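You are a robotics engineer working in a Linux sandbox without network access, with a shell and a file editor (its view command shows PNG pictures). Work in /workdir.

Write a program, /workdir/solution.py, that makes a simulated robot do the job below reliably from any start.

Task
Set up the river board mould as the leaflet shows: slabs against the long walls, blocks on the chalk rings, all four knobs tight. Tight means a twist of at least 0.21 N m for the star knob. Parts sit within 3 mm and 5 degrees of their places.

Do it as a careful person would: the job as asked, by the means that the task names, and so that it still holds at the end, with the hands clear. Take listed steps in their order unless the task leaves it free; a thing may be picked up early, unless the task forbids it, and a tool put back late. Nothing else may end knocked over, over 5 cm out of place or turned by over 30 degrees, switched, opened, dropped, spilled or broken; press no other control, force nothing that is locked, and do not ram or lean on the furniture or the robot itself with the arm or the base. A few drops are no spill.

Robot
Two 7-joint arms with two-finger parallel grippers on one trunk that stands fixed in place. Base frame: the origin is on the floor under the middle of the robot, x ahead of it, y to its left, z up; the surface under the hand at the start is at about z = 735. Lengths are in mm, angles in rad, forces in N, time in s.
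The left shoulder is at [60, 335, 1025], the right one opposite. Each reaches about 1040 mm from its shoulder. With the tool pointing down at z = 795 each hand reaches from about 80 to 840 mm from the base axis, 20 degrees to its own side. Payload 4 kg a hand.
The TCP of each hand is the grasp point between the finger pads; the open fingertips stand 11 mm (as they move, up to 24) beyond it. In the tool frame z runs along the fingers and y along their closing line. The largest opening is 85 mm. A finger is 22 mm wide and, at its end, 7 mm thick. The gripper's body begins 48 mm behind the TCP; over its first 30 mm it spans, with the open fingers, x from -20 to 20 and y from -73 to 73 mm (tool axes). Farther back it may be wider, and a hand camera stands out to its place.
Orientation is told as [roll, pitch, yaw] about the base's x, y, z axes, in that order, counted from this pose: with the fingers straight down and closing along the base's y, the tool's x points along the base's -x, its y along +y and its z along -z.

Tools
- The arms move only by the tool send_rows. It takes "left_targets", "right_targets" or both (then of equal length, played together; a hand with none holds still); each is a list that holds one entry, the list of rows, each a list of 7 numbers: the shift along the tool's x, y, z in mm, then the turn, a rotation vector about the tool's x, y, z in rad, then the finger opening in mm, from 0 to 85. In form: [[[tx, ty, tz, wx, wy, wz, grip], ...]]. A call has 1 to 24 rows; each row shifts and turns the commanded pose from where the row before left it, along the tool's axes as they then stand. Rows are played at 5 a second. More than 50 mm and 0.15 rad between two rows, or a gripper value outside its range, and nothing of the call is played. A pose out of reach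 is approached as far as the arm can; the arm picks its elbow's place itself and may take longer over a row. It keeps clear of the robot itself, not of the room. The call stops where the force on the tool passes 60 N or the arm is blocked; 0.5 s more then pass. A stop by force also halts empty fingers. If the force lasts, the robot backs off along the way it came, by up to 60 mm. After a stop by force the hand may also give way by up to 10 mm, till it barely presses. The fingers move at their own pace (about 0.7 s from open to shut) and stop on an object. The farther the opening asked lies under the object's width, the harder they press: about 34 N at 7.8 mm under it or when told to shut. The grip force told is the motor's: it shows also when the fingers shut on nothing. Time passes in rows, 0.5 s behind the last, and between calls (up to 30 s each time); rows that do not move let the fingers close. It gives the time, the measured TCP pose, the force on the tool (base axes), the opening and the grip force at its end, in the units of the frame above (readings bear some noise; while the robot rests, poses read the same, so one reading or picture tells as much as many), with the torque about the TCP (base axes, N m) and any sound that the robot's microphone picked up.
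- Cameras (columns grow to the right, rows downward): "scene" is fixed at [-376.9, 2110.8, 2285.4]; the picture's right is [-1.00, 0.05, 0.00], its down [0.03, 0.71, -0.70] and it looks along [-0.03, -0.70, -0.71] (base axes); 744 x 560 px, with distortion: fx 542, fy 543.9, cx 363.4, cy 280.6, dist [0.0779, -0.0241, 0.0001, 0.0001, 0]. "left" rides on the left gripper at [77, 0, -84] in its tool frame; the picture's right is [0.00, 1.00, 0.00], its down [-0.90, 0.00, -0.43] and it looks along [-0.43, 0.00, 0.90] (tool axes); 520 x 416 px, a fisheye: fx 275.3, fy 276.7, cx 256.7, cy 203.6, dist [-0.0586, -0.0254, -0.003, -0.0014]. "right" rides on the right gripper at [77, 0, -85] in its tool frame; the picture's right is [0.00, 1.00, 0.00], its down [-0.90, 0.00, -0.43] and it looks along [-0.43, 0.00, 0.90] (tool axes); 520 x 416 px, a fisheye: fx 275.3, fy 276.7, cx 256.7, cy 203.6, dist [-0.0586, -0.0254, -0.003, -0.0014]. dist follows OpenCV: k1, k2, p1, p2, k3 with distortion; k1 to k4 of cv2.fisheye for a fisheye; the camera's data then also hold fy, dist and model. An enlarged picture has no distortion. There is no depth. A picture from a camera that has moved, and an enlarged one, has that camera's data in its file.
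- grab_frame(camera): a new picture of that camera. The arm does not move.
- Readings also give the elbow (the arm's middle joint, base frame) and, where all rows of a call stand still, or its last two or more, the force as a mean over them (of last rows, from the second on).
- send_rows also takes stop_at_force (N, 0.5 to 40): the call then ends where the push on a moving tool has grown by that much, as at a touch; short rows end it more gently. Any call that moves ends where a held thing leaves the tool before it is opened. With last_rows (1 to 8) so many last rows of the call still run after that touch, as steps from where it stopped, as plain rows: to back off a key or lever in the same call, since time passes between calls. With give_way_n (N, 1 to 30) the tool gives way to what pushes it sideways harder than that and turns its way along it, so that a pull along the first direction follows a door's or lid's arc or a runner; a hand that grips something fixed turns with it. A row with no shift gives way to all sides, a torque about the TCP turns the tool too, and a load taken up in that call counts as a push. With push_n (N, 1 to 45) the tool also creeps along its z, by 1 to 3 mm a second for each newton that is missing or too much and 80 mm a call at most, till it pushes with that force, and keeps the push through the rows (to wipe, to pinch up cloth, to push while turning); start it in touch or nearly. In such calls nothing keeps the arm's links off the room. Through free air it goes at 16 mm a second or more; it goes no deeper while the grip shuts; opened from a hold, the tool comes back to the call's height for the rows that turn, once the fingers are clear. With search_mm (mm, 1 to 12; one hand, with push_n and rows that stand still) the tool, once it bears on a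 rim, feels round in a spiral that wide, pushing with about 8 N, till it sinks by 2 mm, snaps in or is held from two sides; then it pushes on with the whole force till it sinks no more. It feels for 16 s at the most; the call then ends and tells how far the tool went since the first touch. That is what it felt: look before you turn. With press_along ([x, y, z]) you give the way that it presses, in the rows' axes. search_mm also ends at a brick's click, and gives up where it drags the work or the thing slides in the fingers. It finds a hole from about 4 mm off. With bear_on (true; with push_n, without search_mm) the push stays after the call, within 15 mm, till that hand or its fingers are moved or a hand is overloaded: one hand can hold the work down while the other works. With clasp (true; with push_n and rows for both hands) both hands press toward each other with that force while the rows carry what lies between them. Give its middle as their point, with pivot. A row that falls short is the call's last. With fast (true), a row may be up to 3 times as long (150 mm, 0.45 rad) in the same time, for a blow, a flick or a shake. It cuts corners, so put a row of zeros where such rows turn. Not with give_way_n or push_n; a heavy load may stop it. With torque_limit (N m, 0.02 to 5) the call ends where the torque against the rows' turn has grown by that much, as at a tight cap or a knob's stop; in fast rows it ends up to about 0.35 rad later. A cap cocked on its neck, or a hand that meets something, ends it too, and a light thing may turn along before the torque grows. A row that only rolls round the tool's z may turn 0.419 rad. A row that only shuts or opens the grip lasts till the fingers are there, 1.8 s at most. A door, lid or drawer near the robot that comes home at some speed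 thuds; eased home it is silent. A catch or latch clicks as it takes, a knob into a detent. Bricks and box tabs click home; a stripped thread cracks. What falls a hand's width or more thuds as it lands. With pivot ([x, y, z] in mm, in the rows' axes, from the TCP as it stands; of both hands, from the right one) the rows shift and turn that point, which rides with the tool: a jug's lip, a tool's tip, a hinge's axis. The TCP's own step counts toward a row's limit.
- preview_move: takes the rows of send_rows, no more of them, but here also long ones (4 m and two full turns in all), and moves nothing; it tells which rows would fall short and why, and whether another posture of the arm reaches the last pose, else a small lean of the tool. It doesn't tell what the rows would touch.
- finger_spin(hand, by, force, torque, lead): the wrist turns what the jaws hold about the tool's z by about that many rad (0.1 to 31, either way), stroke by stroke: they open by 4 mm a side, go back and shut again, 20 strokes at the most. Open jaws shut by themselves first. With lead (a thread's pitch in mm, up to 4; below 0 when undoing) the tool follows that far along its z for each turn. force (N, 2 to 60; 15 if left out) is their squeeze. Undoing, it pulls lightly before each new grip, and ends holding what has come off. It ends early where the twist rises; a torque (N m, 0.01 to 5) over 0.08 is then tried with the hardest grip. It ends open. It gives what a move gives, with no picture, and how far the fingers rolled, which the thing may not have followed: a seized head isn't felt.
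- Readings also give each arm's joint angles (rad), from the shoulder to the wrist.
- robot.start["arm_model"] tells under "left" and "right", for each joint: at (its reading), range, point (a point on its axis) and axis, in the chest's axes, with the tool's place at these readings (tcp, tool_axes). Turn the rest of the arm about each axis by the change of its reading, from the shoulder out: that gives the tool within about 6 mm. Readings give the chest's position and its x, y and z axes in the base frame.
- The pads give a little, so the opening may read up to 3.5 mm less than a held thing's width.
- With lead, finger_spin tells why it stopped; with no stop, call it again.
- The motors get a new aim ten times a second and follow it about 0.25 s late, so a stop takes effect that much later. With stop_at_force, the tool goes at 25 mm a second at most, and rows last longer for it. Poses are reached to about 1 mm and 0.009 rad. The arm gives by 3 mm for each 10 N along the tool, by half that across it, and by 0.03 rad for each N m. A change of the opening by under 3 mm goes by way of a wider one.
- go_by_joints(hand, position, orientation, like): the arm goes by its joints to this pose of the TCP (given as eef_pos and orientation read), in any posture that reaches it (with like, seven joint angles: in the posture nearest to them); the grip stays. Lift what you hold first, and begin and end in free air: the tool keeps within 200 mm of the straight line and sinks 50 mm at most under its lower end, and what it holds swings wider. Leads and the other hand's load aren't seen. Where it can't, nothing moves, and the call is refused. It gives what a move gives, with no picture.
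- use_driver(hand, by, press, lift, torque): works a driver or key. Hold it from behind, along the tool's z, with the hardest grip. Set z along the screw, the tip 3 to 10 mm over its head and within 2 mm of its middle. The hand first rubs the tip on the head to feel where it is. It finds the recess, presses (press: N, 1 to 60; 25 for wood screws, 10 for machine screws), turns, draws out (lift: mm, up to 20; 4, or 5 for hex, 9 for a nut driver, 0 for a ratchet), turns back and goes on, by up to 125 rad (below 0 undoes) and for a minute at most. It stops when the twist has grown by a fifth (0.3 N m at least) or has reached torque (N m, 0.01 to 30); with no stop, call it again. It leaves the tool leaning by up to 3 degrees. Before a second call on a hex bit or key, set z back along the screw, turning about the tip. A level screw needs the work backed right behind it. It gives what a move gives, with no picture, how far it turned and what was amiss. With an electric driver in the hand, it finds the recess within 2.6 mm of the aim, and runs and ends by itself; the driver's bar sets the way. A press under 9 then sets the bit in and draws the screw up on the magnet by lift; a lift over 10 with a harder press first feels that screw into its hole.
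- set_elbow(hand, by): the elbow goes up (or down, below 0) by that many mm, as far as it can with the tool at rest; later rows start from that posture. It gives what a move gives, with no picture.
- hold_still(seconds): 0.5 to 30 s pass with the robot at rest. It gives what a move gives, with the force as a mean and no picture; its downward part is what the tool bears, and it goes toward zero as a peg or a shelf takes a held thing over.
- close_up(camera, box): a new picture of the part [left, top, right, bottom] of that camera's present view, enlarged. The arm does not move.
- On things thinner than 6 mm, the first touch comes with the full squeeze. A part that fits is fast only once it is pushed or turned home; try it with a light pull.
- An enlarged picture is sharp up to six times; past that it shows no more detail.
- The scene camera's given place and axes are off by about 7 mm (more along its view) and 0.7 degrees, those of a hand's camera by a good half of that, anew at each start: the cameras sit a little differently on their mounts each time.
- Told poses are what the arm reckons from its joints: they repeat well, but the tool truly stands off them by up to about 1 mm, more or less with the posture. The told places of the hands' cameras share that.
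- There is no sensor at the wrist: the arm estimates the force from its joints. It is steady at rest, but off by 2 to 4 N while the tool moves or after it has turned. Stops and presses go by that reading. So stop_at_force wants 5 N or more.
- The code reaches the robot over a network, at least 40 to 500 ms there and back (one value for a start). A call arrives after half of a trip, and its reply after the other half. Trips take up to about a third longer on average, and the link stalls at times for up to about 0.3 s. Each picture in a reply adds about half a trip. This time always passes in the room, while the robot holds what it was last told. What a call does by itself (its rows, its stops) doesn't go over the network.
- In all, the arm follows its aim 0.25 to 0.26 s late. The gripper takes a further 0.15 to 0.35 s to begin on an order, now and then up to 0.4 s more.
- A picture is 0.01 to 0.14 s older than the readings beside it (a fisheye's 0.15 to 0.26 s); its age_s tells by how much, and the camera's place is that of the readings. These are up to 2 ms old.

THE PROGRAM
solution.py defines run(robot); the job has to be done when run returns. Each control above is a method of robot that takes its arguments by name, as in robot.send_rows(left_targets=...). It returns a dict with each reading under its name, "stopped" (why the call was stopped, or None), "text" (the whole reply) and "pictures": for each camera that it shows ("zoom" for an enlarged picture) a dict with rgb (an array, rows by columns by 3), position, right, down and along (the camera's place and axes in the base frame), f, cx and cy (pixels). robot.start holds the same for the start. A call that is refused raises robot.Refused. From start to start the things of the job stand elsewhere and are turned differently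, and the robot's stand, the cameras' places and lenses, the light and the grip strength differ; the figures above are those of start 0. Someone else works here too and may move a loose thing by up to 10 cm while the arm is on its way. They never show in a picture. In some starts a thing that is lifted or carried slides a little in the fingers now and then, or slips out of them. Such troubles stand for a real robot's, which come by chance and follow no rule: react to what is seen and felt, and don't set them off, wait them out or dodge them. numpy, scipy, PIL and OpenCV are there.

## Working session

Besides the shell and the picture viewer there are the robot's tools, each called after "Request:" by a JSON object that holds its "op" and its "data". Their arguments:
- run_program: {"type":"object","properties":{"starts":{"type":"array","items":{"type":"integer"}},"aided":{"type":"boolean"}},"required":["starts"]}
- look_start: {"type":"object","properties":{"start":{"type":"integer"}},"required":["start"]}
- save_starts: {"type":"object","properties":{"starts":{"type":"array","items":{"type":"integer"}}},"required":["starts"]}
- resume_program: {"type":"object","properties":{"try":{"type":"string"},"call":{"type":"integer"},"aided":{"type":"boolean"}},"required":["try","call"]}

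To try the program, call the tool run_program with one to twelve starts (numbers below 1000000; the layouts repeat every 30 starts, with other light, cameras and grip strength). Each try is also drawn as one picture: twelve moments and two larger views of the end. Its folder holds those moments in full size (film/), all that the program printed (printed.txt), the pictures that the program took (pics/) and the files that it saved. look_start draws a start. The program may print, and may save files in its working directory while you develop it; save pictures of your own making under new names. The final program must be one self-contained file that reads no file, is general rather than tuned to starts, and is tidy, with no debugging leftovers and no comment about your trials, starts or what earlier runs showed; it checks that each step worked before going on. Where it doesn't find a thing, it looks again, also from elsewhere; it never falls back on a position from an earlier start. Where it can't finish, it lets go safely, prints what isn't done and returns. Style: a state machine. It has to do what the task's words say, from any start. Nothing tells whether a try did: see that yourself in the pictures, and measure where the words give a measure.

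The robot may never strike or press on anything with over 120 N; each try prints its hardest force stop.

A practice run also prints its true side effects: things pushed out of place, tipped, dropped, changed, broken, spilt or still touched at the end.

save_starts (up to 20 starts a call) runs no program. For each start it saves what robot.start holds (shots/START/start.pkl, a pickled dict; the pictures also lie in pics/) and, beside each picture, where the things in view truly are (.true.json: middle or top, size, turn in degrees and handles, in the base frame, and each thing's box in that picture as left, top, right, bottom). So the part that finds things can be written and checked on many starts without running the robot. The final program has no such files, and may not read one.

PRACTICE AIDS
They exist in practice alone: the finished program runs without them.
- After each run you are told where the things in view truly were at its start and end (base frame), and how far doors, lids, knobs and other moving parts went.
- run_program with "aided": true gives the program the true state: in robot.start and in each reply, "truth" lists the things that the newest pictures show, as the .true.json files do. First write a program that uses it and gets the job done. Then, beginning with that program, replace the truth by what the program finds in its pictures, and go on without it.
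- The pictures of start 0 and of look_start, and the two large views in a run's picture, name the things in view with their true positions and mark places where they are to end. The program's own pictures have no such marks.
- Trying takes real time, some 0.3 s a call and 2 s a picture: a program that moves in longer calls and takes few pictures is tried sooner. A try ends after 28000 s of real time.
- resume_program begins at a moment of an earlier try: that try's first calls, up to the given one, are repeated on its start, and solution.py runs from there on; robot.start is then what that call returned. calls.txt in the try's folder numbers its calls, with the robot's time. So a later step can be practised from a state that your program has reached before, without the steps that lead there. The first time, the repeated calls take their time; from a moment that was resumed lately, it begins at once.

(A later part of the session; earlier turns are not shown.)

```bash
cd /workdir; cat src/e_find.py src/f_arm.py
```

```text
# ---------------------------------------------------------------- finding things in pictures

class Chart:
    """A level grid over a part of the table, onto which pictures are laid."""

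    def __init__(self, views, low, high, cell):
        self.views, self.cell = views, cell
        self.xy = np.stack(np.meshgrid(np.arange(low[0], high[0], cell), np.arange(low[1], high[1], cell),
                                       indexing="ij"), -1)

    def layers(self, images, z, slant=1.35):
        """The images as they fall on the level z, and where each of them tells something."""
        points = np.dstack([self.xy, np.full(self.xy.shape[:2], z)])
        layers, seen = [], []
        for view, image in zip(self.views, images):
            pixels = view.pixels(points)
            layers.append(view.sample(pixels, image))
            seen.append(view.shows(pixels) & (np.linalg.norm(self.xy - view.eye[:2], axis=2) < slant * (view.eye[2] - z)))
        return np.array(layers), np.array(seen)

    def coloured(self, colour, z):
        """How well the pictures agree that something of this colour lies at the level z."""
        return agreed(*self.layers([colour(*view.tint) for view in self.views], z))

    def share(self, colour, z):
        """The share of the pictures that show this colour at the level z."""
        layers, seen = self.layers([colour(*view.tint) for view in self.views], z)
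        return (layers * seen).sum(0) / np.maximum(seen.sum(0), 1)

    def stencil(self, length, width, yaw, band):
        """A turned rectangle (with no width, a disc) and the band round it, each summing to one."""
        reach = math.ceil((math.hypot(length, width) / 2 + 1.5 * band) / self.cell)
        offsets = np.moveaxis(np.mgrid[-reach:reach + 1, -reach:reach + 1], 0, -1) * self.cell @ about(EZ, yaw)[:2, :2]
        out = (np.abs(offsets) - [length / 2, width / 2]).max(2) if width else np.linalg.norm(offsets, axis=2) - length / 2
        inside = np.clip(0.5 - out / self.cell, 0, 1)
        around = np.clip(0.5 - (out - band) / self.cell, 0, 1) - inside
        return np.float32(inside / inside.sum()), np.float32(around / around.sum())

    def peaks(self, score, least, apart):
        """The cells where the score is highest within a distance, best first."""
        tops = (score > least) & (score >= cv2.dilate(score, np.ones([2 * round(apart / self.cell) + 1] * 2, np.uint8)))
        return sorted(map(tuple, np.argwhere(tops)), key=lambda cell: -score[cell])

    def patches(self, image, length, width, least, band=8.0):
        """Where a patch of this size stands out in the image: score, place and yaw, best first."""
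        yaws = np.arange(0, 180, math.degrees(min(0.1, 12 / length))) if width else [0.0]
        scores = np.array([spread_over(image, np.subtract(*self.stencil(length, width, yaw, band))) for yaw in yaws])
        score, best = scores.max(0), scores.argmax(0)
        return [(score[cell], self.xy[cell], yaws[best[cell]]) for cell in self.peaks(score, least, 12)]


def agreed(layers, seen):
    count = seen.sum(0)
    mean = (layers * seen).sum(0) / np.maximum(count, 1)
    return np.float32((mean + np.where(seen, layers, 1).min(0) * (count > 0)) / 2)


def spread_over(image, stencil):
    return cv2.filter2D(np.float32(image), -1, stencil, borderType=cv2.BORDER_CONSTANT)


def spot_plate(views):
    """The pose of the white plate on the wooden board, roughly, or None."""
    chart = Chart(views, (150, -550), (950, 550), 5.0)
    warmth = [np.log((view.rgb[..., 0] + 10) / (view.rgb[..., 2] + 10)) for view in views]
    layers, seen = chart.layers(warmth, PLATE_Z, 3.0)
    layers -= np.array([np.percentile(layer[where], 30) for layer, where in zip(layers, seen)])[:, None, None]
    share = seen / np.maximum(seen.sum(0), 1)
    white = (np.exp(-(layers / 0.17) ** 2) * share).sum(0) + 0.6 * ~seen.any(0)
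    wood = (np.exp(-((layers - 0.42) / 0.2) ** 2) * share).sum(0)
    best, pose = 0.12, None
    for yaw in np.arange(-90, 90, 3.0):
        inside, around = chart.stencil(170, 310, yaw, 20)
        score = spread_over(white, inside) ** 3 * spread_over(wood, around)
        cell = np.unravel_index(score.argmax(), score.shape)
        if score[cell] > best:
            best, pose = score[cell], frame([*chart.xy[cell], PLATE_Z], about(EZ, yaw)) @ frame(-PLATE_MIDDLE)
    return pose


def fit_camera(arm, plate, views):
    """Set the arm's camera mount and white balance from views of the plate. Gives the plate's pose and the fit."""
    fits = []
    for shift in ((0, 0, 0), (0, 12, 0), (0, -12, 0), (10, 0, 0), (-10, 0, 0)):
        arm.mount = arm.told_mount
        pose, _ = fit_mount(arm, rim(PLATE_OUTLINE, 0, 1, 8, sign=-1), plate @ frame(shift), views, (12, 10, 8, 6, 4, 3, 2))
        fits.append((*fit_mount(arm, plate_edges(), pose, views, (2, 1.5, 1.5, 1, 1, 1)), arm.mount))
        if fits[-1][1] > 0.85:
            break
    pose, quality, arm.mount = max(fits, key=lambda fit: fit[1])
    for view in views:
        view.clear = view.clear_pixels()
    arm.white = white_of(views, pose)
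    return pose, quality


def white_of(views, plate):
    """The colour that the white plate has in these views."""
    points = carry(plate, [[x, y, 0] for x in range(-50, 51, 10) for y in range(-120, 121, 10)])
    colours = np.vstack([view.sample(view.pixels(points))[view.shows(view.pixels(points))] for view in views])
    colours = colours[colours.max(1) <= max(245, np.percentile(colours.max(1), 10))]
    return np.median(colours / colours.mean(1, keepdims=True), 0)


def best_views(views, place, count=5):
    """The views that show a place from nearest and most steeply."""
    showing = [view for view in views if view.shows(view.pixels(place[None]))[0]]
    return sorted(showing, key=lambda view: size(view.eye - place) ** 2 / (view.eye[2] - place[2]))[:count]


def colour_match(kind, pose, views, blockers=()):
    """The share of a part's upper side that has its colour in the views."""
    points = carry(pose, kind.cloud[::len(kind.cloud) // 150] * 0.75)
    shares = []
    for view in views:
        pixels = view.pixels(points)
        clear = view.shows(pixels) & ~hidden_by(blockers, view.eye, points)
        shares.append(kind.colour(*view.sample(pixels[clear], np.dstack(view.tint)).T))
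    shares = np.concatenate(shares + [[]])
    return float(shares.mean()) if len(shares) else 0.0


def bar_guesses(chart):
    """Poses of bars from pairs of dark holes in bright grey."""
    levels = np.arange(TABLE_Z + 10, PLATE_Z + 16, 6.0)
    around = chart.stencil(13, 0, 0, 3)[1]
    ring = np.uint8(around > around.max() / 2)
    scores = []
    for z in levels:
        light, seen = chart.layers([cv2.GaussianBlur(view.tint[2], (0, 0), 1) for view in chart.views], z, 1.0)
        contrast = np.array([np.clip(1 - (layer + 0.1) / (cv2.erode(layer, ring) + 0.1), 0, 1) for layer in light])
        scores.append(agreed(contrast, seen) * ramp(spread_over(chart.coloured(is_grey, z), around), 0.4, 0.8))
    score, best = np.max(scores, 0), np.argmax(scores, 0)
    holes = [(score[cell], np.r_[chart.xy[cell], levels[best[cell]]]) for cell in chart.peaks(score, 0.1, 8)[:30]]
    pairs = [(min(s, t), a, b) for (s, a), (t, b) in itertools.combinations(holes, 2) if abs(size(a - b) - 2 * STUD_X) < 7]
    return [frame((a + b) / 2 - BAR.height / 2 * EZ, swing(unit((a - b) * [1, 1, 0]), a - b) @ about(EZ, heading(a - b)))
            for _, a, b in sorted(pairs, key=lambda pair: -pair[0])[:6]]


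def guesses(kind, chart):
    """Rough poses at which an upright part of this kind may lie, best first."""
    if kind is BAR:
        return bar_guesses(chart)
    found = []
    length, width = (kind.length - 2, 0) if kind.round else (kind.length, min(kind.width, 42))
    for floor in (BOARD_Z, TABLE_Z + 3, PLATE_Z + 10):
        image = chart.coloured(kind.colour, floor + kind.height - (4 if kind.round else 0))
        found += [(score, frame([*xy, floor + kind.height / 2], about(EZ, yaw)))
                  for score, xy, yaw in chart.patches(image, length, width, 0.15 if kind is KNOB else 0.3)[:KIT[kind] + 4]]
    return [pose for _, pose in sorted(found, key=lambda entry: -entry[0])]


def best_fit(kind, starts, views, blockers, prior, reach=6.0, edges=None, known=0.0):
    """Fit a part from several first guesses. Gives the best pose and how well edges and colour agree with it.

    Glare can wash a colour out, so for a part that is known to be there the colour counts as at least that good.
    """
    edges = kind.edges if edges is None else edges
    rough = [fit_pose(edges, start, views, reach * np.array([1, 0.7, 0.45, 0.3]), prior, blockers) for start in starts]
    rough.sort(key=lambda fit: -fit[1] * (0.3 + colour_match(kind, fit[0], views, blockers)))
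    fine = [fit_pose(edges, pose, views, (1.5, 1.0, 1.0), prior, blockers) for pose, _ in rough[:3]]
    rated = [(pose, share * max(known, ramp(colour_match(kind, pose, views, blockers), 0.2, 0.6))) for pose, share in fine]
    return max(rated, key=lambda fit: fit[1])


def grooves_sorted(kind, pose, views):
    """The pose, turned end for end if it is a long wall's and the views show the grooves on its other side."""
    if kind is not LONG_WALL:
        return pose
    x, y, z = kind.edges[:, :3].T
    grooves = kind.edges[(np.abs(np.abs(x) - GROOVE_Y) < 7.1) & (y > 2) & (y < 7.9) & (z > 19.9)]
    ways = spun(pose, 0, 180)
    this, other = (fit_pose(grooves, way, views, (1.5, 1.0), stiffness(0.3, 0.01))[1] for way in ways)
    return ways[other > this + 0.15]


def spun(pose, *angles):
    return [pose @ frame(rot=about(EZ, angle)) for angle in angles]


def upright_starts(kind, guess):
    return spun(guess, *{SLAB: (0, 180), KNOB: (0, 20, 40)}.get(kind, (0,)))


def tipped_starts(kind, place):
    """Poses of a round part that lies on its rim."""
    return [frame(place + 15 * EZ, about(EZ, yaw) @ about(EY, tilt) @ about(EZ, spin))
            for yaw in range(0, 360, 30) for tilt in (90, 55) for spin in ((0, 30) if kind is KNOB else (0,))]


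def regions(chart, image, least_area):
    """The enclosing rectangles (pose, length, width) of the large connected regions of an image, largest first."""
    mask = cv2.morphologyEx(np.uint8(image > 0.4), cv2.MORPH_OPEN, np.ones((3, 3), np.uint8))
    outlines = cv2.findContours(mask, cv2.RETR_EXTERNAL, cv2.CHAIN_APPROX_NONE)[0]
    found = []
    for outline in sorted(outlines, key=cv2.contourArea, reverse=True):
        if cv2.contourArea(outline) * chart.cell ** 2 > least_area:
            middle, sides, yaw = cv2.minAreaRect(np.float32(chart.xy[outline[:, 0, 1], outline[:, 0, 0]]))
            found.append((frame([*middle, 0], about(EZ, yaw)), *sides))
    return found


def slide_onto(edges, starts, views, reach):
    """Fit a level outline from several first guesses. Gives the best pose and the share of edges found."""
    prior = stiffness([50, 50, 0.05], [0.01, 0.01, 20])
    return max((fit_pose(edges, start, views, reach * np.array([1, 0.7, 0.5, 0.3, 0.2, 0.12]), prior)
                for start in starts), key=lambda fit: fit[1])


# ---------------------------------------------------------------- the arms

UPPER_ARM, FOREARM, HAND_LENGTH = 421.0, 314.0, 309.5
TOUCH = 10.0


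class Setback(Exception):
    """A step did not go as planned."""


class Arm:
    """One arm with its gripper and camera. It keeps both the measured pose (tool) and the commanded one (aim)."""

    def __init__(self, robot, side):
        self.robot, self.side, self.sign = robot, side, 1 if side == "left" else -1
        self.shoulder = np.array([60.0, 330.0 * self.sign, 1025.0])
        self.read(robot.start)
        self.aim, self.opening = self.tool, min(85.0, self.gap)
        picture = robot.start["pictures"][side]
        self.lens = {k: v for k, v in picture.items() if k != "rgb"}
        self.mount = self.told_mount = inverse(self.tool) @ told_camera(picture)
        self.white, self.strength = np.ones(3), 34.0

    def read(self, reply):
        rot = Rotation.from_euler("xyz", reply[self.side + "_orientation"]).as_matrix()
        self.tool = frame(reply[self.side + "_eef_pos"], rot @ TOOL_DOWN)
        self.gap = reply[self.side + "_finger_gap"]
        self.squeeze = reply[self.side + "_grasp_force"]
        self.elbow = np.array(reply[self.side + "_elbow"])
        self.joints = reply[self.side + "_joint angles"]
        self.stopped, self.report = reply.get("stopped"), reply.get("text", "")

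    def to_wrist(self, pose):
        return pose[:3, 3] - HAND_LENGTH * pose[:3, 2] - self.shoulder

    def strain(self, pose):
        """How near the joints come to their ends at a pose, with the elbow up: 0 at ease, infinite out of reach."""
        x, y, z = self.to_wrist(pose)
        span = math.hypot(x, y, z)
        if not 255 < span < 731 or pose[1, 3] * self.sign < -240:
            return math.inf
        rise = math.asin(z / span)
        upper = rise + math.acos((span ** 2 + UPPER_ARM ** 2 - FOREARM ** 2) / (2 * span * UPPER_ARM))
        lower = rise - math.acos((span ** 2 + FOREARM ** 2 - UPPER_ARM ** 2) / (2 * span * FOREARM))
        ahead, left = np.array([[x, y, 0], [-y, x, 0]]) / math.hypot(x, y)
        forearm = math.cos(lower) * ahead + math.sin(lower) * EZ
        along = forearm @ pose[:3, :3]
        folded = (math.sin(lower) * ahead - math.cos(lower) * EZ) @ pose[:3, 2]
        roll = abs(math.atan2(along[1], along[0]))
        margins = ((731 - span) / 30, (span - 255) / 30, (1.53 - upper) / 0.2, (folded - 0.15) / 0.25,
                   (1.95 - math.acos(np.clip(along[2], -1, 1))) / 0.25, (2.88 - roll) / 0.7)
        return math.inf if min(margins) < 0 else sum(2 * max(0, 1 - margin) ** 2 for margin in margins)

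    def rows_along(self, poses, openings):
        steps = [inverse(a) @ b for a, b in zip([self.aim] + poses, poses)]
        return [[*np.round(step[:3, 3], 4).tolist(), *np.round(turn_of(step[:3, :3]), 6).tolist(), float(opening)]
                for step, opening in zip(steps, openings)]

    def play(self, poses, openings=None, **options):
        """Run through the poses, a row each. False if the arm was stopped on the way."""
        openings = openings or [self.opening] * len(poses)
        for first in range(0, len(poses), 24):
            batch, grips = poses[first:first + 24], openings[first:first + 24]
            self.read(self.robot.send_rows(**{self.side + "_targets": [self.rows_along(batch, grips)]}, **options))
            self.opening = grips[-1]
            if "out of reach" in self.report:
                self.aim = self.tool
                raise Setback("a pose was out of reach")
            if "push_n" in options or "now the measured one" in self.report:
                self.aim = self.tool
            else:
                self.aim = nearest_on([self.aim] + batch, self.tool) if self.stopped else batch[-1]
            if self.stopped:
                return False
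        return True

    def unwound(self, pose, near=None):
        """A pose as a yaw and a lean; the yaw is counted on the turn that the wrist allows, or near a given one."""
        yaw = heading(-swing(pose[:3, 2], -EZ) @ pose[:3, 0])
        near = self.middle_yaw(pose) if near is None else near
        return near + wrapped(yaw - near), turn_of((about(EZ, yaw) @ TOOL_DOWN).T @ pose[:3, :3])

    def middle_yaw(self, pose):
        return heading(self.to_wrist(pose)) + 180.0 * self.sign

    def path(self, goals, step):
        """Poses along straight lines through the goals, eased at each of them."""
        poses = [self.aim]
        yaw_a, lean_a = self.unwound(self.aim, self.middle_yaw(self.aim) - self.sign * math.degrees(self.joints[6]))
        for goal in goals:
            start, (yaw_b, lean_b) = poses[-1][:3, 3], self.unwound(goal, yaw_a)
            if abs(yaw_b - yaw_a) > 10:
                yaw_b = self.unwound(goal)[0]
            swept = math.radians(abs(yaw_b - yaw_a)) + size(lean_b - lean_a)
            count = int(max(size(goal[:3, 3] - start) / step, swept / 0.146)) + 1
            speeds = np.r_[0.5, np.ones(count - 1), 0.5] if count > 1 or step > 20 else np.ones(1)
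            poses += [frame(start + u * (goal[:3, 3] - start),
                            about(EZ, yaw_a + u * (yaw_b - yaw_a)) @ TOOL_DOWN @ turn(lean_a + u * (lean_b - lean_a)))
                      for u in np.cumsum(np.r_[speeds, [0] * (goal is not goals[-1])]) / speeds.sum()]
            yaw_a, lean_a = yaw_b, lean_b
        return poses[1:]

    def move(self, *goals, step=46.0, rest=0, **options):
        poses = self.path(goals, step)
        return self.play(poses + poses[-1:] * rest, **options)

    def go(self, *goals, **options):
        """A move through free air, which nothing should stop. The readings then take the drift out of the aim."""
        if not self.move(*goals, **options):
            raise Setback("the arm was stopped on its way")
        self.aim = part_way(self.aim, self.tool, 1.0 if apart(self.aim, self.tool)[0] > 2.0 else 0.4)

    def settle(self, goal):
        """Go to a pose nearby, and once more if the readings show the hand off it by more than its usual play."""
        self.go(goal, step=12)
        distance, angle = apart(self.tool, goal)
        if distance > 1.0 or angle > 0.5:
            self.go(goal, step=12)

    def sink(self, bottom, *stages):
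        """Go down on the line through a pose, in stages of (height above it, step), until a touch. True if none came."""
        heights = [self.aim[2, 3] - bottom[2, 3]]
        for height, step in stages:
            heights += list(np.linspace(heights[-1], height, max(0, math.ceil((heights[-1] - height) / step)) + 1)[1:])
        return self.play([shifted(bottom, height * EZ) for height in heights[1:]], stop_at_force=TOUCH)

    def wriggle(self, bottom, high, low, radius=1.4):
        """Go down between two heights above a pose in small circles, so that a held part finds its guides."""
        angles = np.arange(21) * np.pi / 4
        offsets = np.c_[radius * np.cos(angles), radius * np.sin(angles), np.linspace(high, low, len(angles))]
        return self.play([shifted(bottom, offset) for offset in [*offsets, low * EZ]], stop_at_force=TOUCH + 4)

    def press(self, poses, force, **options):
        """Run through the poses while pressing straight down."""
        return self.play(poses, push_n=force, press_along=(-self.aim[2, :3]).round(4).tolist(), **options)

    def grip(self, opening, rest=0):
        self.opening = float(np.clip(opening, 0, 85))
        return self.play([self.aim] * (1 + rest))

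    def unfold(self, place):
        """Swing the arm to a place by its joints if it stands with its shoulder turned backward."""
        if abs(self.joints[0]) > 1.7 or self.joints[1] < 0:
            roll = self.sign * math.pi / 2
            self.read(self.robot.go_by_joints(hand=self.side, position=place, orientation=[0, 0, roll],
                                              like=[0, 0.3, 0, 1.6, 0, 1.2, roll]))
            self.aim = self.tool

    def raise_elbow(self):
        """Bring the elbow back on top if it has drifted to a side."""
        sideways = unit(np.cross(EZ, self.to_wrist(self.tool)))
        if abs((self.elbow - self.shoulder) @ sideways) > 140:
            self.read(self.robot.set_elbow(hand=self.side, by=200))
            self.aim = self.tool

    def look(self, at=None, radius=None):
        """A new picture, enlarged round a place where that shows it better."""
        if at is not None:
            point = carry(inverse(self.tool @ self.mount), at)
            middle, half = project(self.lens, point), max(44.0, self.lens["f"] * math.atan2(radius, size(point)))
            low, high = np.maximum(middle - half, 0), np.minimum(middle + half, (520, 416))
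            if half < 150 and (high - low).min() > half:
                reply = self.robot.close_up(camera=self.side, box=[int(v) for v in (*low, *high)])
                return View(reply["pictures"]["zoom"], self)
        return View(self.robot.grab_frame(camera=self.side)["pictures"][self.side], self)


def nearest_on(poses, tool):
    """The pose on a path that comes nearest to the tool's."""
    poses_near = []
    for a, b in zip(poses, poses[1:]):
        way, gone = (np.r_[to[:3, 3] - a[:3, 3], 100 * turn_of(to[:3, :3] @ a[:3, :3].T)] for to in (b, tool))
        share = np.clip(gone @ way / (way @ way + 1e-9), 0, 1)
        poses_near.append((size(gone - share * way), part_way(a, b, share)))
    return min(poses_near, key=lambda entry: entry[0])[1]
```

```bash
cd /workdir; cat src/g_bench.py
```

```text
# ---------------------------------------------------------------- what stands on the table

class Part:
    """One part of the kit, and how well the pictures bear it out. Its slot is None as long as it lies loose."""

    def __init__(self, kind, pose, rating=1.0):
        self.kind, self.pose, self.rating = kind, pose, rating
        self.slot, self.look, self.screwing, self.moved_aside = None, None, None, False

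    @property
    def place(self):
        return self.pose[:3, 3]

    @property
    def tilt(self):
        return angle_between(self.pose[:3, 2], EZ)

    def nearest_way(self, target):
        """The target, turned so that the part, which looks the same that way, need turn the least."""
        if self.kind.round:
            return frame(target[:3, 3], swing(self.pose[:3, 2], target[:3, 2]) @ self.pose[:3, :3])
        return max(spun(target, *self.kind.spins), key=lambda way: way[:3, 0] @ self.pose[:3, 0])

    def sits_at(self, target, leeway=0.0):
        distance, angle = apart(self.pose, self.nearest_way(target))
        return distance < {BLOCK: 1.5, LEVEL: 1.7}.get(self.kind, 2.5) + leeway and angle < 4.0


class Relief:
    """The height of all that stands on the table, on a millimetre grid, also widened by 1 to 7 mm."""

    CORNER, SHAPE = np.array([50, -850]), (1100, 1700)

    def __init__(self, patches, clouds):
        heights = np.full(self.SHAPE, TABLE_Z * 10, np.uint16)
        for outline in sorted(patches, key=lambda outline: outline[0, 2]):
            cv2.fillConvexPoly(heights, np.int32(np.round(outline[:, :2] - self.CORNER)[:, ::-1]), int(outline[0, 2] * 10))
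        for cloud in clouds:
            np.maximum.at(heights, self.cells(cloud), np.uint16(cloud[:, 2] * 10))
        self.widened = [cv2.morphologyEx(heights, cv2.MORPH_CLOSE, np.ones((3, 3), np.uint8))]
        for margin in range(7):
            shape = cv2.MORPH_RECT if margin % 2 else cv2.MORPH_CROSS
            self.widened.append(cv2.dilate(self.widened[-1], cv2.getStructuringElement(shape, (3, 3))))

    def cells(self, points):
        return tuple(np.clip(np.round(points[:, :2] - self.CORNER).astype(int), 0, np.subtract(self.SHAPE, 1)).T)

    def under(self, points, margin=0):
        return self.widened[margin][self.cells(points)] / 10

    def room(self, tool, gap):
        """How many mm the gripper could be off to a side at this pose before it meets something; -1 if it does."""
        points = carry(tool, gripper_points(round(gap)))
        points = points[points[:, 2] - 0.8 < self.under(points, 7)]
        for margin in range(8):
            if (points[:, 2] - 0.8 < self.under(points, margin)).any():
                return margin - 1
        return 7


class Bench:
    """The plate, the board under it, the parts, and the other things that the hands must keep clear of."""

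    def __init__(self, plate):
        self.plate, self.board, self.parts, self.clutter = plate, None, [], []

    def loose(self, kind=None):
        return [part for part in self.parts if kind in (None, part.kind) and part.slot is None]

    def seated(self, kind=None):
        return [part for part in self.parts if kind in (None, part.kind) and part.slot]

    def open_slots(self):
        filled = [part.slot for part in self.parts]
        return [slot for slot in LEAFLET if slot not in filled]

    def guides(self, kind):
        """The parts in the mould that set the place of a part of this kind."""
        return self.seated({SHORT_WALL: LONG_WALL, SLAB: LONG_WALL, BLOCK: SLAB}[kind]) if kind in (SHORT_WALL, SLAB, BLOCK) else []

    def target(self, slot):
        """The pose for a slot, as the plate and the parts in the mould stand now."""
        pose, guides = self.plate @ slot.pose, self.guides(slot.kind)

        def nearest(part, *points):
            return min(carry(part.pose, points), key=lambda point: size(point - pose[:3, 3]))

        if slot.kind is BLOCK and guides:
            slab = min(guides, key=lambda part: size(part.place - pose[:3, 3]))
            pose[:2, 3] += 0.6 * (nearest(slab, (STUD_Y, RING_Y, 0), (-STUD_Y, RING_Y, 0)) - pose[:3, 3])[:2]
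        if slot.kind is SHORT_WALL and len(guides) == 2:
            a, b = (nearest(wall, (GROOVE_Y, 0, 0), (-GROOVE_Y, 0, 0)) for wall in guides)
            pose = frame([*(a + b)[:2] / 2, pose[2, 3]], about(EZ, wrapped(heading(a - b), 180)))
        return pose

    def goals(self, kind):
        return [(slot, self.target(slot)) for slot in self.open_slots() if slot.kind is kind]

    def blockers(self, *without):
        return [placed([part.kind.box], part.pose)[0] for part in self.parts if part not in without]

    def relief(self, *without):
        patches = [outline_at(self.plate, PLATE_OUTLINE), outline_at(self.board, BOARD_OUTLINE)]
        patches += [outline_at(self.plate, circle(3, x, y, 8), STUD_HEIGHT) for x, y in STUDS]
        patches += [outline_at(self.plate, rectangle(112 + 0.5 * z, 450, -230, 190), z - 24) for z in range(0, 300, 10)]
        return Relief(patches + self.clutter, [carry(part.pose, part.kind.cloud) for part in self.parts if part not in without])

    def move_plate(self, pose):
        for part in self.parts:
            if part.slot:
                part.pose = pose @ inverse(self.plate) @ part.pose
        self.plate = pose

    def mould_edges(self):
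        return np.vstack([plate_edges()] + [moved_edges(wall.kind.body, inverse(self.plate) @ wall.pose, 0.3)
                                            for wall in self.seated(LONG_WALL)])

    def measure_plate(self, views):
        """Fit the plate, with the walls that are on it, anew. False if it is not where it was."""
        near, far = (fit_pose(self.mould_edges(), self.plate, views, reaches, level_play(play), self.blockers())
                     for play, reaches in ((1.5, (2.0, 1.5, 1.0)), (8.0, (8, 6, 4, 2.5, 1.5, 1.0))))
        pose, quality = far if far[1] > near[1] + 0.05 else near
        if quality > 0.35:
            self.move_plate(pose)
        return quality > 0.35

    def find_plate_again(self, views):
        """Look for the plate, with all that is on it, where it covers the board. False if it was not found."""
        chart = Chart(views, self.plate[:2, 3] - 330, self.plate[:2, 3] + 330, 5.0)
        yaw, starts = heading(self.plate[:3, 0]), [self.plate]
        for _, xy, along in chart.patches(1 - chart.share(is_pine, PLATE_Z), *np.ptp(PLATE_OUTLINE, axis=0), 0.1, 18)[:3]:
            middle = frame([*xy, PLATE_Z], about(EZ, yaw + wrapped(along - yaw, 180)))
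            starts += [middle @ frame(shift - PLATE_MIDDLE) for shift in itertools.product((-12, 0, 12), (-30, -15, 0, 15, 30), [0])]
        pose, quality = slide_onto(self.mould_edges(), starts, views, 12)
        if quality > 0.35:
            self.move_plate(pose)
        return quality > 0.35 and self.measure_plate(views)

    def refresh(self, part, views):
        """Fit a part anew that lies in the mould and has hardly moved. False if it does not show there."""
        pose, quality = fit_pose(part.kind.seated_edges, part.pose, views, (2.5, 1.5, 1.0), level_play(1.5), self.blockers(part))
        if quality > 0.35:
            part.pose = pose
        return quality > 0.35

    def fit_gripped(self, part, tool, view):
        """Fit a part on which the pads have just shut, and keep how its edges show, to tell later if it has slid."""
        blockers, part.look = self.blockers(part), None
        prior = stiffness([1 if part.kind.round else 0.3, 2, 0.1], [1, 0.1, 8 if part.kind is KNOB else 1.5], tool[:3, :3])
        pose, rating = best_fit(part.kind, [part.pose], [view], blockers, prior, 3.0, known=0.9)
        if rating > 0.5:
            part.pose, part.look = pose, edges_as_seen(part.kind.edges, pose, view, blockers)
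            part.look[:, 17] *= 1 + 3 * (part.look[:, 3:6] @ pose[:3, :3].T @ tool[:3, 1]) ** 2

    def fit_held(self, part, tool, view):
        """Fit a part between the pads. They can let it slide, and swing about their line. True if it has."""
        blockers, axes = self.blockers(part), tool[:3, :3]
        firm, loose = stiffness([0.4, 1, 0.15], [0.5, 0.15, 0.7], axes), stiffness([3, 1, 5], [0.5, 8, 0.7], axes)
        steady = best_fit(part.kind, [part.pose], [view], blockers, firm, 2.5, part.look, 0.9)
        starts = [tool @ frame([0, 0, drop], about(EY, swung)) @ inverse(tool) @ part.pose
                  for drop, swung in itertools.product((0, 5, 11), (0, -6, 6, -14, 14))]
        slid = best_fit(part.kind, starts, [view], blockers, loose, 4.0, part.look, 0.9)
        seen_shift = size(np.cross(slid[0][:3, 3] - steady[0][:3, 3], unit(part.place - view.eye)))
        swung = apart(steady[0], slid[0])[1] > (5 if part.kind.round else 1.5)
        clearly = slid[1] > steady[1] + 0.08 and (seen_shift > 1.2 or swung)
        part.pose, part.rating = slid if clearly else steady
        return clearly or part.rating < 0.5

    def map_surroundings(self, views):
        """Find the board, and the large blue things beside it: cloths, one of them in a tub."""
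        chart = Chart(views, self.plate[:2, 3] - (330, 700), self.plate[:2, 3] + (330, 700), 5.0)
        boards = chart.patches(chart.share(is_pine, BOARD_Z), *np.ptp(BOARD_OUTLINE, axis=0), 0.2, 18)
        if not boards:
            raise Setback("the board was not found")
        _, xy, yaw = boards[0]
        self.board = slide_onto(rim(BOARD_OUTLINE, 0, 1, 10), [frame([*xy, BOARD_Z], about(EZ, yaw))], views, 8)[0]
        self.clutter = []
        for pose, length, width in regions(chart, chart.coloured(is_blue, CLOTH_Z), 5000):
            starts = [frame([*(pose[:2, 3] + shift), TUB_Z], about(EZ, heading(self.board[:3, 0]) + yaw))
                      for shift in itertools.product(range(-44, 45, 22), repeat=2) for yaw in (0, 90)]
            tub, quality = slide_onto(tub_edges(), starts, best_views(views, shifted(pose, TUB_Z * EZ)[:3, 3] * [1, 0.8, 1], 4), 14)
            self.clutter.append(outline_at(tub, tub_outline(TUB_LENGTH + 2, TUB_WIDTH + 2), 2) if quality > 0.42 else
                                outline_at(pose, rectangle(-length / 2, length / 2, -width / 2, width / 2), CLOTH_Z))

    def floors(self, points, *without):
        """The height of what lies under each of the points: the table, the board, the plate or a slab in the mould."""
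        heights = np.full(len(points), TABLE_Z)
        slabs = [(rectangle(-100, 100, SLAB_BACK, 16), slab.pose @ frame(SLAB.height / 2 * EZ))
                 for slab in self.seated(SLAB) if slab not in without]
        for outline, top in [(BOARD_OUTLINE, self.board), (PLATE_OUTLINE, self.plate)] + slabs:
            local = carry(inverse(top), points)[:, :2]
            heights[((local > outline.min(0) + 1) & (local < outline.max(0) - 1)).all(1)] = top[2, 3]
        return heights

    def is_free(self, kind, pose, *without, sunk=4.0):
        """Whether a part could lie here: not in the clutter, on the leaflet, in the board or in another part."""
        x, y, _ = carry(inverse(self.plate), pose[:3, 3])
        if x > 112 and -230 < y < 190 or pose[2, 3] > PLATE_Z + 80:
            return False
        if any(cv2.pointPolygonTest(np.float32(outline[:, :2]), tuple(pose[:2, 3]), True) > -10 for outline in self.clutter):
            return False
        points = carry(pose, kind.cloud[::len(kind.cloud) // 300] * 0.8)
        return (points[:, 2] + sunk < self.floors(points, *without)).mean() < 0.02 and all(
            (np.abs(carry(inverse(middle), points)) < half).all(1).mean() < 0.15 for middle, half in self.blockers(*without))

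    def locate(self, kind, guess, views, *without):
        """Fit a part near a guess: lying flat, unless it fits clearly better leaning or tipped over."""
        blockers = self.blockers(*without) + [box_between([*BOARD_OUTLINE[0], -20], [*BOARD_OUTLINE[2], -1], self.board)]
        foot = np.r_[guess[:2, 3], self.floors(guess[None, :3, 3], *without)]
        level = frame(foot + kind.height / 2 * EZ, about(EZ, heading(guess[:3, 0])))
        flat = best_fit(kind, upright_starts(kind, level), views, blockers, level_play(8, 10))
        starts = upright_starts(kind, guess) + (tipped_starts(kind, foot) if kind.round and flat[1] < 0.55 else [])
        free = best_fit(kind, starts, views, blockers, stiffness([8, 8, 3], 10))
        slightly = angle_between(free[0][:3, 2], EZ) < (30 if kind.round else 3.5) and abs(free[0][2, 3] - level[2, 3]) < 7
        lies_flat = flat[1] > free[1] - (0.25 if slightly else 0.1) and self.is_free(kind, flat[0], *without)
        pose, rating = flat if lies_flat else free
        return grooves_sorted(kind, pose, views), rating

    def find(self, kind, chart):
        """Add the parts of a kind that are missing, as far as the chart's views show them."""
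        places = []
        for guess in guesses(kind, chart):
            if self.is_free(kind, guess, sunk=10) and all(size(guess[:2, 3] - other[:2, 3]) > 14 for other in places):
                places.append(guess)
        found = [self.locate(kind, guess, best_views(chart.views, guess[:3, 3], 4)) for guess in places[:self.missing(kind) + 5]]
        for pose, rating in sorted(found, key=lambda fit: -fit[1]):
            if self.missing(kind) and rating > 0.4 and self.is_free(kind, pose, sunk=8):
                self.parts.append(Part(kind, pose, rating))

    def missing(self, kind):
        """How many more parts of a kind to look for. Shadows can pass for knobs, so doubtful ones don't count."""
        return KIT[kind] - sum(part.kind is kind and (kind is not KNOB or part.rating > 0.52) for part in self.parts)


def level_play(shift, turned=None):
    """The prior for something that lies level and may have shifted and turned by so many mm and degrees."""
    return stiffness([shift, shift, 0.02], [0.02, 0.02, turned or shift / 2])


def outline_at(pose, outline, z=0.0):
    return np.c_[carry(pose, np.c_[outline, np.zeros(len(outline))])[:, :2], np.full(len(outline), pose[2, 3] + z)]


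def moved_edges(edges, pose, weight):
    turned = (edges[:, :15].reshape(-1, 5, 3) @ pose[:3, :3].T).reshape(-1, 15)
    return np.hstack([turned[:, :3] + pose[:3, 3], turned[:, 3:], edges[:, 15:] * [1, 1, weight, 1]])
```

```bash
cd /workdir; cat src/h_plan.py src/h_screw.py
```

```text
# ---------------------------------------------------------------- planning how a part is held and moved

SAFE_Z, NEAREST_X = 850.0, 260.0
SLAB_STANDOFF = 17.5
PAD_BITE = 6.0
DRAG_GAP, DRAG_LAG, DRAG_DEPTH = 40.0, 1.5, 3.5


class Hold:
    """A way to hold a part across its width: this far from its middle, leaning about the line of closing."""

    def __init__(self, kind, flip, offset, lean, depth):
        low, high = kind.span(offset)
        self.offset, self.lean, self.width = offset, lean, high - low
        corner = PAD_BITE * math.cos(math.radians(lean)) + 11 * abs(math.sin(math.radians(lean)))
        height = max(kind.height / 2 - depth + PAD_BITE, 2 + corner - kind.height / 2)
        pinch = frame([offset, (low + high) / 2, height], about(EZ, flip) @ about(EY, lean) @ TOOL_DOWN)
        self.pose = pinch @ frame((PAD_BITE - tip_reach(self.width)) * EZ)
        self.cost = 25 * (offset / kind.length) ** 2 + abs(lean) / 25 + (lean / 30) ** 2 + 0.5 * (depth < kind.depths[0])


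@functools.lru_cache(None)
def holds(kind):
    if kind.round:
        return [Hold(kind, 0, offset, lean, kind.depths[0])
                for offset, lean in itertools.product((0, -5, 5), (-20, -10, 0, 10, 15, 20, 30, 45, 60))]
    offsets = np.linspace(-1, 1, 13) * min(kind.length / 2 - 10, 90)
    return [Hold(kind, *choice) for choice in itertools.product((0, 180), offsets, (-20, -10, 0, 10, 20, 30, 40), kind.depths)]


def carrying_height(kind):
    """How high a part's underside is carried, so that it clears the studs even after a slide and a swing."""
    return SAFE_Z + 8 + 0.16 * kind.length


def lifted(tool, kind, pose):
    """The tool's pose when it holds the part that was at this pose high enough to carry it."""
    return shifted(tool, max(0.0, carrying_height(kind) - carry(pose, kind.hull)[:, 2].min()) * EZ)


def with_tips_at(tool, gap, height):
    """The tool's pose, raised if need be until no part of the gripper is under a height."""
    return shifted(tool, max(0.0, height - carry(tool, gripper_points(round(gap)))[:, 2].min()) * EZ)


def top_of(part):
    return carry(part.pose, part.kind.hull)[:, 2].max()


def cramp(play, wanted):
    """The cost of having fewer mm of play than wanted."""
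    return 0.35 * max(0.0, wanted - play) ** 2 if play > 0 else math.inf


class Strokes:
    """The angles between which an arm can turn a knob that stands at a pose; it turns from high to low."""

    def __init__(self, arm, hold, pose):
        self.arm, self.hold = arm, hold
        angles = arm.middle_yaw(pose @ hold.pose) + np.arange(-150, 151, 10)
        easy = [(angle, arm.strain(self.tool(pose[:3, 3], angle)) < 1.6) for angle in angles]
        runs = [[angle for angle, _ in run] for able, run in itertools.groupby(easy, lambda entry: entry[1]) if able]
        self.low, *_, self.high = max(runs + [[0.0]], key=len) * 2
        self.cost = 400 / (self.high - self.low) if self.high - self.low >= 100 else math.inf

    def tool(self, place, angle):
        return frame(place, about(EZ, angle)) @ self.hold.pose


Drop = collections.namedtuple("Drop", "cost slot target tool opening strokes")
Plan = collections.namedtuple("Plan", "cost arm part hold held tool opening drop")
Drag = collections.namedtuple("Drag", "cost arm tools goal")
NO_DROP = Drop(math.inf, *[None] * 5)


def landing(slot, target):
    """Where a part is let go. A slab stays a finger's thickness off its wall."""
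    return target @ frame(SLAB_STANDOFF * EY) if slot and slot.kind is SLAB else target


def plan_drop(arm, kind, hold, goals, relief):
    """The cheapest way to put a part, held like this, at one of the goals (slot or None, pose)."""
    options = []
    for slot, target in goals:
        target, strokes = landing(slot, target), None
        ways = spun(target, *kind.spins)
        if slot and (hold.lean > 30 + 10 * (not kind.round) or kind is KNOB and hold.offset):
            continue
        if slot and kind is KNOB:
            strokes = Strokes(arm, hold, shifted(target, 35 * EZ))
            ways = [frame(target[:3, 3], about(EZ, strokes.high))]
        for way in ways:
            tool = way @ hold.pose
            cost = strokes.cost if strokes else arm.strain(tool) + arm.strain(lifted(tool, kind, way))
            options.append(Drop(cost + 0.001 * size(arm.to_wrist(tool)), slot, target, tool, None, strokes))
    best = NO_DROP
    for option in sorted(options, key=lambda option: option.cost):
        if option.cost >= best.cost:
            break
        room = relief.room(option.tool, hold.width)
        opening = hold.width + 2 * np.clip(room - 1, 2, 6)
        best = min(best, option._replace(cost=option.cost + cramp(room, 4), opening=opening), key=lambda drop: drop.cost)
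    return best


def plan_move(bench, arms, parts, goals, skews=(0,)):
    """The cheapest way for one of the arms to take one of the parts, all of a kind, to one of the goals, or None."""
    kind, emptied = parts[0].kind, bench.relief(*parts)
    around = functools.cache(bench.relief)
    drops = functools.cache(lambda arm, hold: plan_drop(arm, kind, hold, goals, emptied))
    options = []
    for part, hold, spin, skew in itertools.product(parts, holds(kind), kind.spins, skews):
        tool = part.pose @ frame(rot=about(EZ, spin) @ about(EX, skew)) @ hold.pose
        if tool[2, 2] < -0.7 and abs(tool[2, 1]) < (0.14 if part.tilt > 30 else 0.45):
            cost = hold.cost + (skew / 6) ** 2 + 4 * (1 + tool[2, 2]) + 20 * max(0.0, 0.52 - part.rating)
            cost += 0.8 * (kind is KNOB and spin % 60 > 0)
            held = inverse(hold.pose) @ frame(rot=about(EZ, -spin))
            for arm in arms:
                distance, angle = apart(arm.tool, tool)
                strain = arm.strain(tool) + arm.strain(lifted(tool, kind, part.pose))
                options.append(Plan(cost + strain + distance / 1000 + angle / 500, arm, part, hold, held, tool, None, None))
    best = Plan(math.inf, *[None] * 7)
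    for option in sorted(options, key=lambda option: option.cost):
        if option.cost >= best.cost:
            break
        drop = drops(option.arm, option.hold)
        if option.cost + drop.cost < best.cost:
            width = option.hold.width
            play, spare = max((min(spare, around(option.part).room(option.tool, width + 2 * spare) + 0.5), spare)
                              for spare in (8, 6, 4, 3, 2, 1))
            option = option._replace(cost=option.cost + drop.cost + cramp(play, 5), opening=width + 2 * spare, drop=drop)
            best = min(best, option, key=lambda plan: plan.cost)
    if best.part is None and len(skews) == 1 and not kind.round:
        return plan_move(bench, arms, parts, goals, (-10, -6, 6, 10))
    return best if best.part else None


def free_spots(bench, part, count=5):
    """Poses on the board where a part can stand with room for the fingers round it, handiest and roomiest first."""
    kind, relief = part.kind, bench.relief(part)
    grid = np.c_[np.mgrid[-1:1:41j, -1:1:15j].reshape(2, -1).T, np.zeros(41 * 15)]
    spots = []
    for x, y, yaw in itertools.product(range(-140, 141, 10), range(-340, 341, 10), (0,) if kind.round else (0, 90)):
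        pose = bench.board @ frame([x, y, kind.height / 2], about(EZ, yaw))
        for margin, cost in ((24, 0), (13, 200)):
            footprint = grid * [kind.length / 2 + (margin if kind.round else 4), kind.width / 2 + margin, 0]
            if relief.under(carry(pose, footprint), 3).max() < BOARD_Z + 1 < relief.under(carry(pose, 0.9 * kind.hull)).min() + 2:
                spots.append((cost + size(pose[:2, 3] - (450, 0)), pose))
                break
    chosen = []
    for _, pose in sorted(spots, key=lambda spot: spot[0]):
        if len(chosen) < count and all(apart(pose, other)[0] > 70 or apart(pose, other)[1] > 45 for other in chosen):
            chosen.append(pose)
    return chosen


def plan_detour(bench, arms, part, goals):
    """A move of a part to a free spot from which it can go on to one of the goals, if there are any; or None."""
    plans = []
    for spot in free_spots(bench, part):
        plan = plan_move(bench, arms, [part], [(None, spot)])
        if plan and goals:
            lying, part.pose = part.pose, spot
            onward = plan_move(bench, arms, [part], goals)
            part.pose = lying
            plan = onward and plan._replace(cost=plan.cost + onward.cost)
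        if plan:
            plans.append(plan)
    return min(plans, key=lambda plan: plan.cost, default=None)


def plan_next(bench, arms, parts):
    """The best move for one of the parts: straight to a place in the mould or, where that is hard, to a free spot."""
    goals = bench.goals(parts[0].kind)
    upright = [part for part in parts if part.tilt < 30]
    direct = plan_move(bench, arms, upright, goals) if upright else None
    if direct and (direct.cost < 7.5 or direct.part.moved_aside):
        return direct
    plans = [plan_detour(bench, arms, part, goals) for part in parts]
    return min(filter(None, plans + [direct]), key=lambda plan: plan.cost, default=None)


def over_part(plan):
    """The tool's pose before a grasp: backed off upward, square to the line of closing."""
    way = unit(EZ - plan.tool[2, 1] * plan.tool[:3, 1])
    rise = with_tips_at(plan.tool, plan.opening, max(top_of(plan.part) + 15, 812))[2, 3] - plan.tool[2, 3]
    return shifted(plan.tool, way * rise / way[2])


def squared(pose, tool, held):
    """A part's pose once the pads have shut on it and turned it square to them, as it is meant to be held."""
    actual = inverse(tool) @ pose
    swung = turn_of(actual[:3, :3] @ held[:3, :3].T)[1]
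    return tool @ frame([actual[0, 3], held[1, 3], actual[2, 3]], turn(swung * EY) @ held[:3, :3])


def lies_in_mould(slab, target):
    """Whether a slab lies flat in the mould, from where it can be slid to its place."""
    x, y, z = carry(inverse(target), slab.place)
    return abs(x) < 5 and -2 < y < 30 and abs(z) < 3 and slab.tilt < 3 and apart(slab.pose, target)[1] < 12


def plan_drag(bench, arms, part, goals):
    """How to slide a flat part through some poses with the fingertips pressed on its top; or None."""
    relief, options = bench.relief(part), []
    for arm, yaw, aside, lean in itertools.product(arms, (90, 270), (-3, 3, -7, 7), (0, -12, 12, -24, 24)):
        reach = tip_reach(DRAG_GAP) + 11 * abs(math.tan(math.radians(lean)))
        touch = frame([0, aside, part.kind.height / 2], about(EZ, yaw) @ about(EY, lean) @ TOOL_DOWN) @ frame(-reach * EZ)
        tools = [pose @ touch for pose in [part.pose] + goals]
        cost = sum(map(arm.strain, tools + [shifted(tools[0], 70 * EZ)])) + abs(lean) / 20 + abs(aside) / 10
        cost += sum(apart(arm.tool, tools[0])) / 300
        if cost < math.inf:
            options.append(Drag(cost + cramp(min(relief.room(tool, DRAG_GAP) for tool in tools), 3), arm, tools, goals[-1]))
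    return min((option for option in options if option.cost < math.inf), key=lambda option: option.cost, default=None)


def plan_slab_drag(bench, arms, slab):
    """The drag that brings a slab which lies in the mould against its wall; or None. It aims a little beyond."""
    for _, target in bench.goals(SLAB):
        if lies_in_mould(slab, target):
            beyond = DRAG_LAG * unit((target[:3, 3] - slab.place) * [1, 1, 0]) - target[:3, 1]
            drag = plan_drag(bench, arms, slab, [shifted(target, beyond)])
            return drag and drag._replace(goal=target)
    return None


def plan_freeing(bench, arms, part):
    """A drag, lengthwise and then sideways, that takes a flat part away from what hems it in; or None."""
    relief, lying = bench.relief(part), part.pose
    for along, aside in itertools.product((0, 60, -60, 120, -120, 190, -190), (17, -17, 35, -35, 0)):
        goals = [lying @ frame([along, 0, 0]), lying @ frame([along, aside, 0])]
        swept = np.vstack([carry(part_way(a, b, share), part.kind.cloud[::20])
                           for a, b in zip([lying] + goals, goals) for share in (0.4, 0.7, 1.0)])
        if (relief.under(swept) < swept[:, 2].min() + 2).all() and swept[:, 0].min() > NEAREST_X:
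            drag, part.pose = plan_drag(bench, arms, part, goals), goals[-1]
            onward = drag and plan_move(bench, arms, [part], bench.goals(part.kind))
            part.pose = lying
            if onward and onward.cost < 8:
                return drag
    return None


def route(arm, goal, relief, lowest=SAFE_Z, load=np.zeros((0, 3))):
    """Waypoints that take the gripper, and the points of its load, over everything to a goal."""
    points = np.vstack([gripper_points(round(arm.gap))[::5], load])

    def over(pose, height):
        return shifted(pose, max(0.0, height - carry(pose, points)[:, 2].min()) * EZ)

    def faults(waypoints):
        poses = arm.path(waypoints, 46.0)[len(arm.path(waypoints[:1], 46.0)):len(arm.path(waypoints[:-1], 46.0))]
        touching = [(cloud[:, 2] < relief.under(cloud, 7) + 5).any() for cloud in (carry(pose, points) for pose in poses)]
        return sum(touching) + sum(arm.strain(pose) == math.inf for pose in poses)

    routes = []
    for height in (lowest, lowest + 35, lowest + 70):
        up, down = over(arm.aim, height), over(goal, height)
        hubs = [frame([450, np.clip(pose[1, 3], -200, 200), max(up[2, 3], down[2, 3])], pose[:3, :3]) for pose in (up, down)]
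        for waypoints in ([up, down, goal], [up, *hubs, down, goal]):
            routes.append((faults(waypoints), waypoints))
            if not routes[-1][0]:
                return waypoints
    return min(routes, key=lambda entry: entry[0])[1]


# ---------------------------------------------------------------- turning a knob

KNOB_FLATS, KNOB_TIPS, KNOB_OPENING, KNOB_PITCH = 27.6, 31.9, 41.0, 1.0
FULL_SQUEEZE_AT = 7.8
RUNNING_GRIP, TIGHTENING_GRIP = 9.0, 21.0


class Screwing:
    """A knob on its stud, and the strokes of the hand that turns it. Angles fall as it is done up."""

    def __init__(self, arm, strokes, knob, seat):
        self.arm, self.strokes, self.knob = arm, strokes, knob
        self.angle, self.turned, self.times_tight = self.hand_angle(strokes.high - 130), 0.0, 0
        self.note(seat)

    def note(self, seat):
        """Take over the knob's pose as it was last measured."""
        self.seat = seat[:3, 3]
        self.flats, self.height = heading(self.knob.pose[:3, 0]), self.knob.place[2] - self.seat[2]

    def hand_angle(self, near):
        return near + wrapped(heading((self.arm.tool @ inverse(self.strokes.hold.pose))[:3, 0]) - near)

    def tool(self, angle, height):
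        return self.strokes.tool(self.seat + max(height, 0.0) * EZ, angle)

    def sweep(self, to, carrying, **options):
        """Turn the hand to an angle; with the knob in its fingers it follows the thread down."""
        count = math.ceil(abs(to - self.angle) / (8.3 if self.strokes.hold.lean else 17.0 if carrying else 23.5))
        sunk = carrying * KNOB_PITCH * (self.angle - to) / 360
        through = self.arm.play([self.tool(self.angle + u * (to - self.angle), self.height - u * sunk)
                                 for u in np.linspace(0, 1, count + 1)], **options)
        if not through:
            to = self.hand_angle((self.angle + to) / 2)
        if carrying:
            self.turned += self.angle - to
            self.height -= KNOB_PITCH * (self.angle - to) / 360
            self.flats = to + np.interp(self.arm.gap, [KNOB_FLATS + 0.8, KNOB_FLATS + 2.4, KNOB_TIPS], [0, 15, 30])
            self.knob.pose = frame(self.seat + max(self.height, 0.0) * EZ, about(EZ, self.flats))
        self.angle = to
        return through

    def take_hold(self, force):
        """Open, go back to the start of a stroke and shut on two flats of the star with a force."""
        arm = self.arm
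        arm.grip(KNOB_OPENING)
        if not self.sweep(self.strokes.high - (self.strokes.high - self.flats) % 60, False):
            raise Setback("the open fingers met something at a knob")
        if size((arm.tool - arm.aim)[:2, 3]) > 1.3:
            arm.go(arm.aim)
        arm.grip(KNOB_FLATS - FULL_SQUEEZE_AT * min(1.0, force / arm.strength))
        if not KNOB_FLATS - 1.5 < arm.gap < KNOB_TIPS + 1.5:
            raise Setback("the fingers did not close on the knob")

    def stroke(self):
        """One light stroke. False if the knob did not keep up with the fingers."""
        self.take_hold(RUNNING_GRIP)
        gap, room = self.arm.gap, self.angle - self.strokes.low
        through = self.sweep(self.angle - room + (room - 30) % 60, True, torque_limit=0.8)
        return through and abs(self.arm.gap - gap) < 0.9

    def forces_fingers_apart(self):
        """Turn in small steps with a firm grip. True once the star, held by its flats, rides the fingers open."""
        self.take_hold(TIGHTENING_GRIP)
        on_flats = False
        for _ in range(int(min(130, self.angle - self.strokes.low) // 8)):
            on_flats |= self.arm.gap < KNOB_FLATS + 1.0
            self.sweep(self.angle - 8, True)
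            if on_flats and self.arm.gap > KNOB_FLATS + 1.4:
                return True
        return False
```

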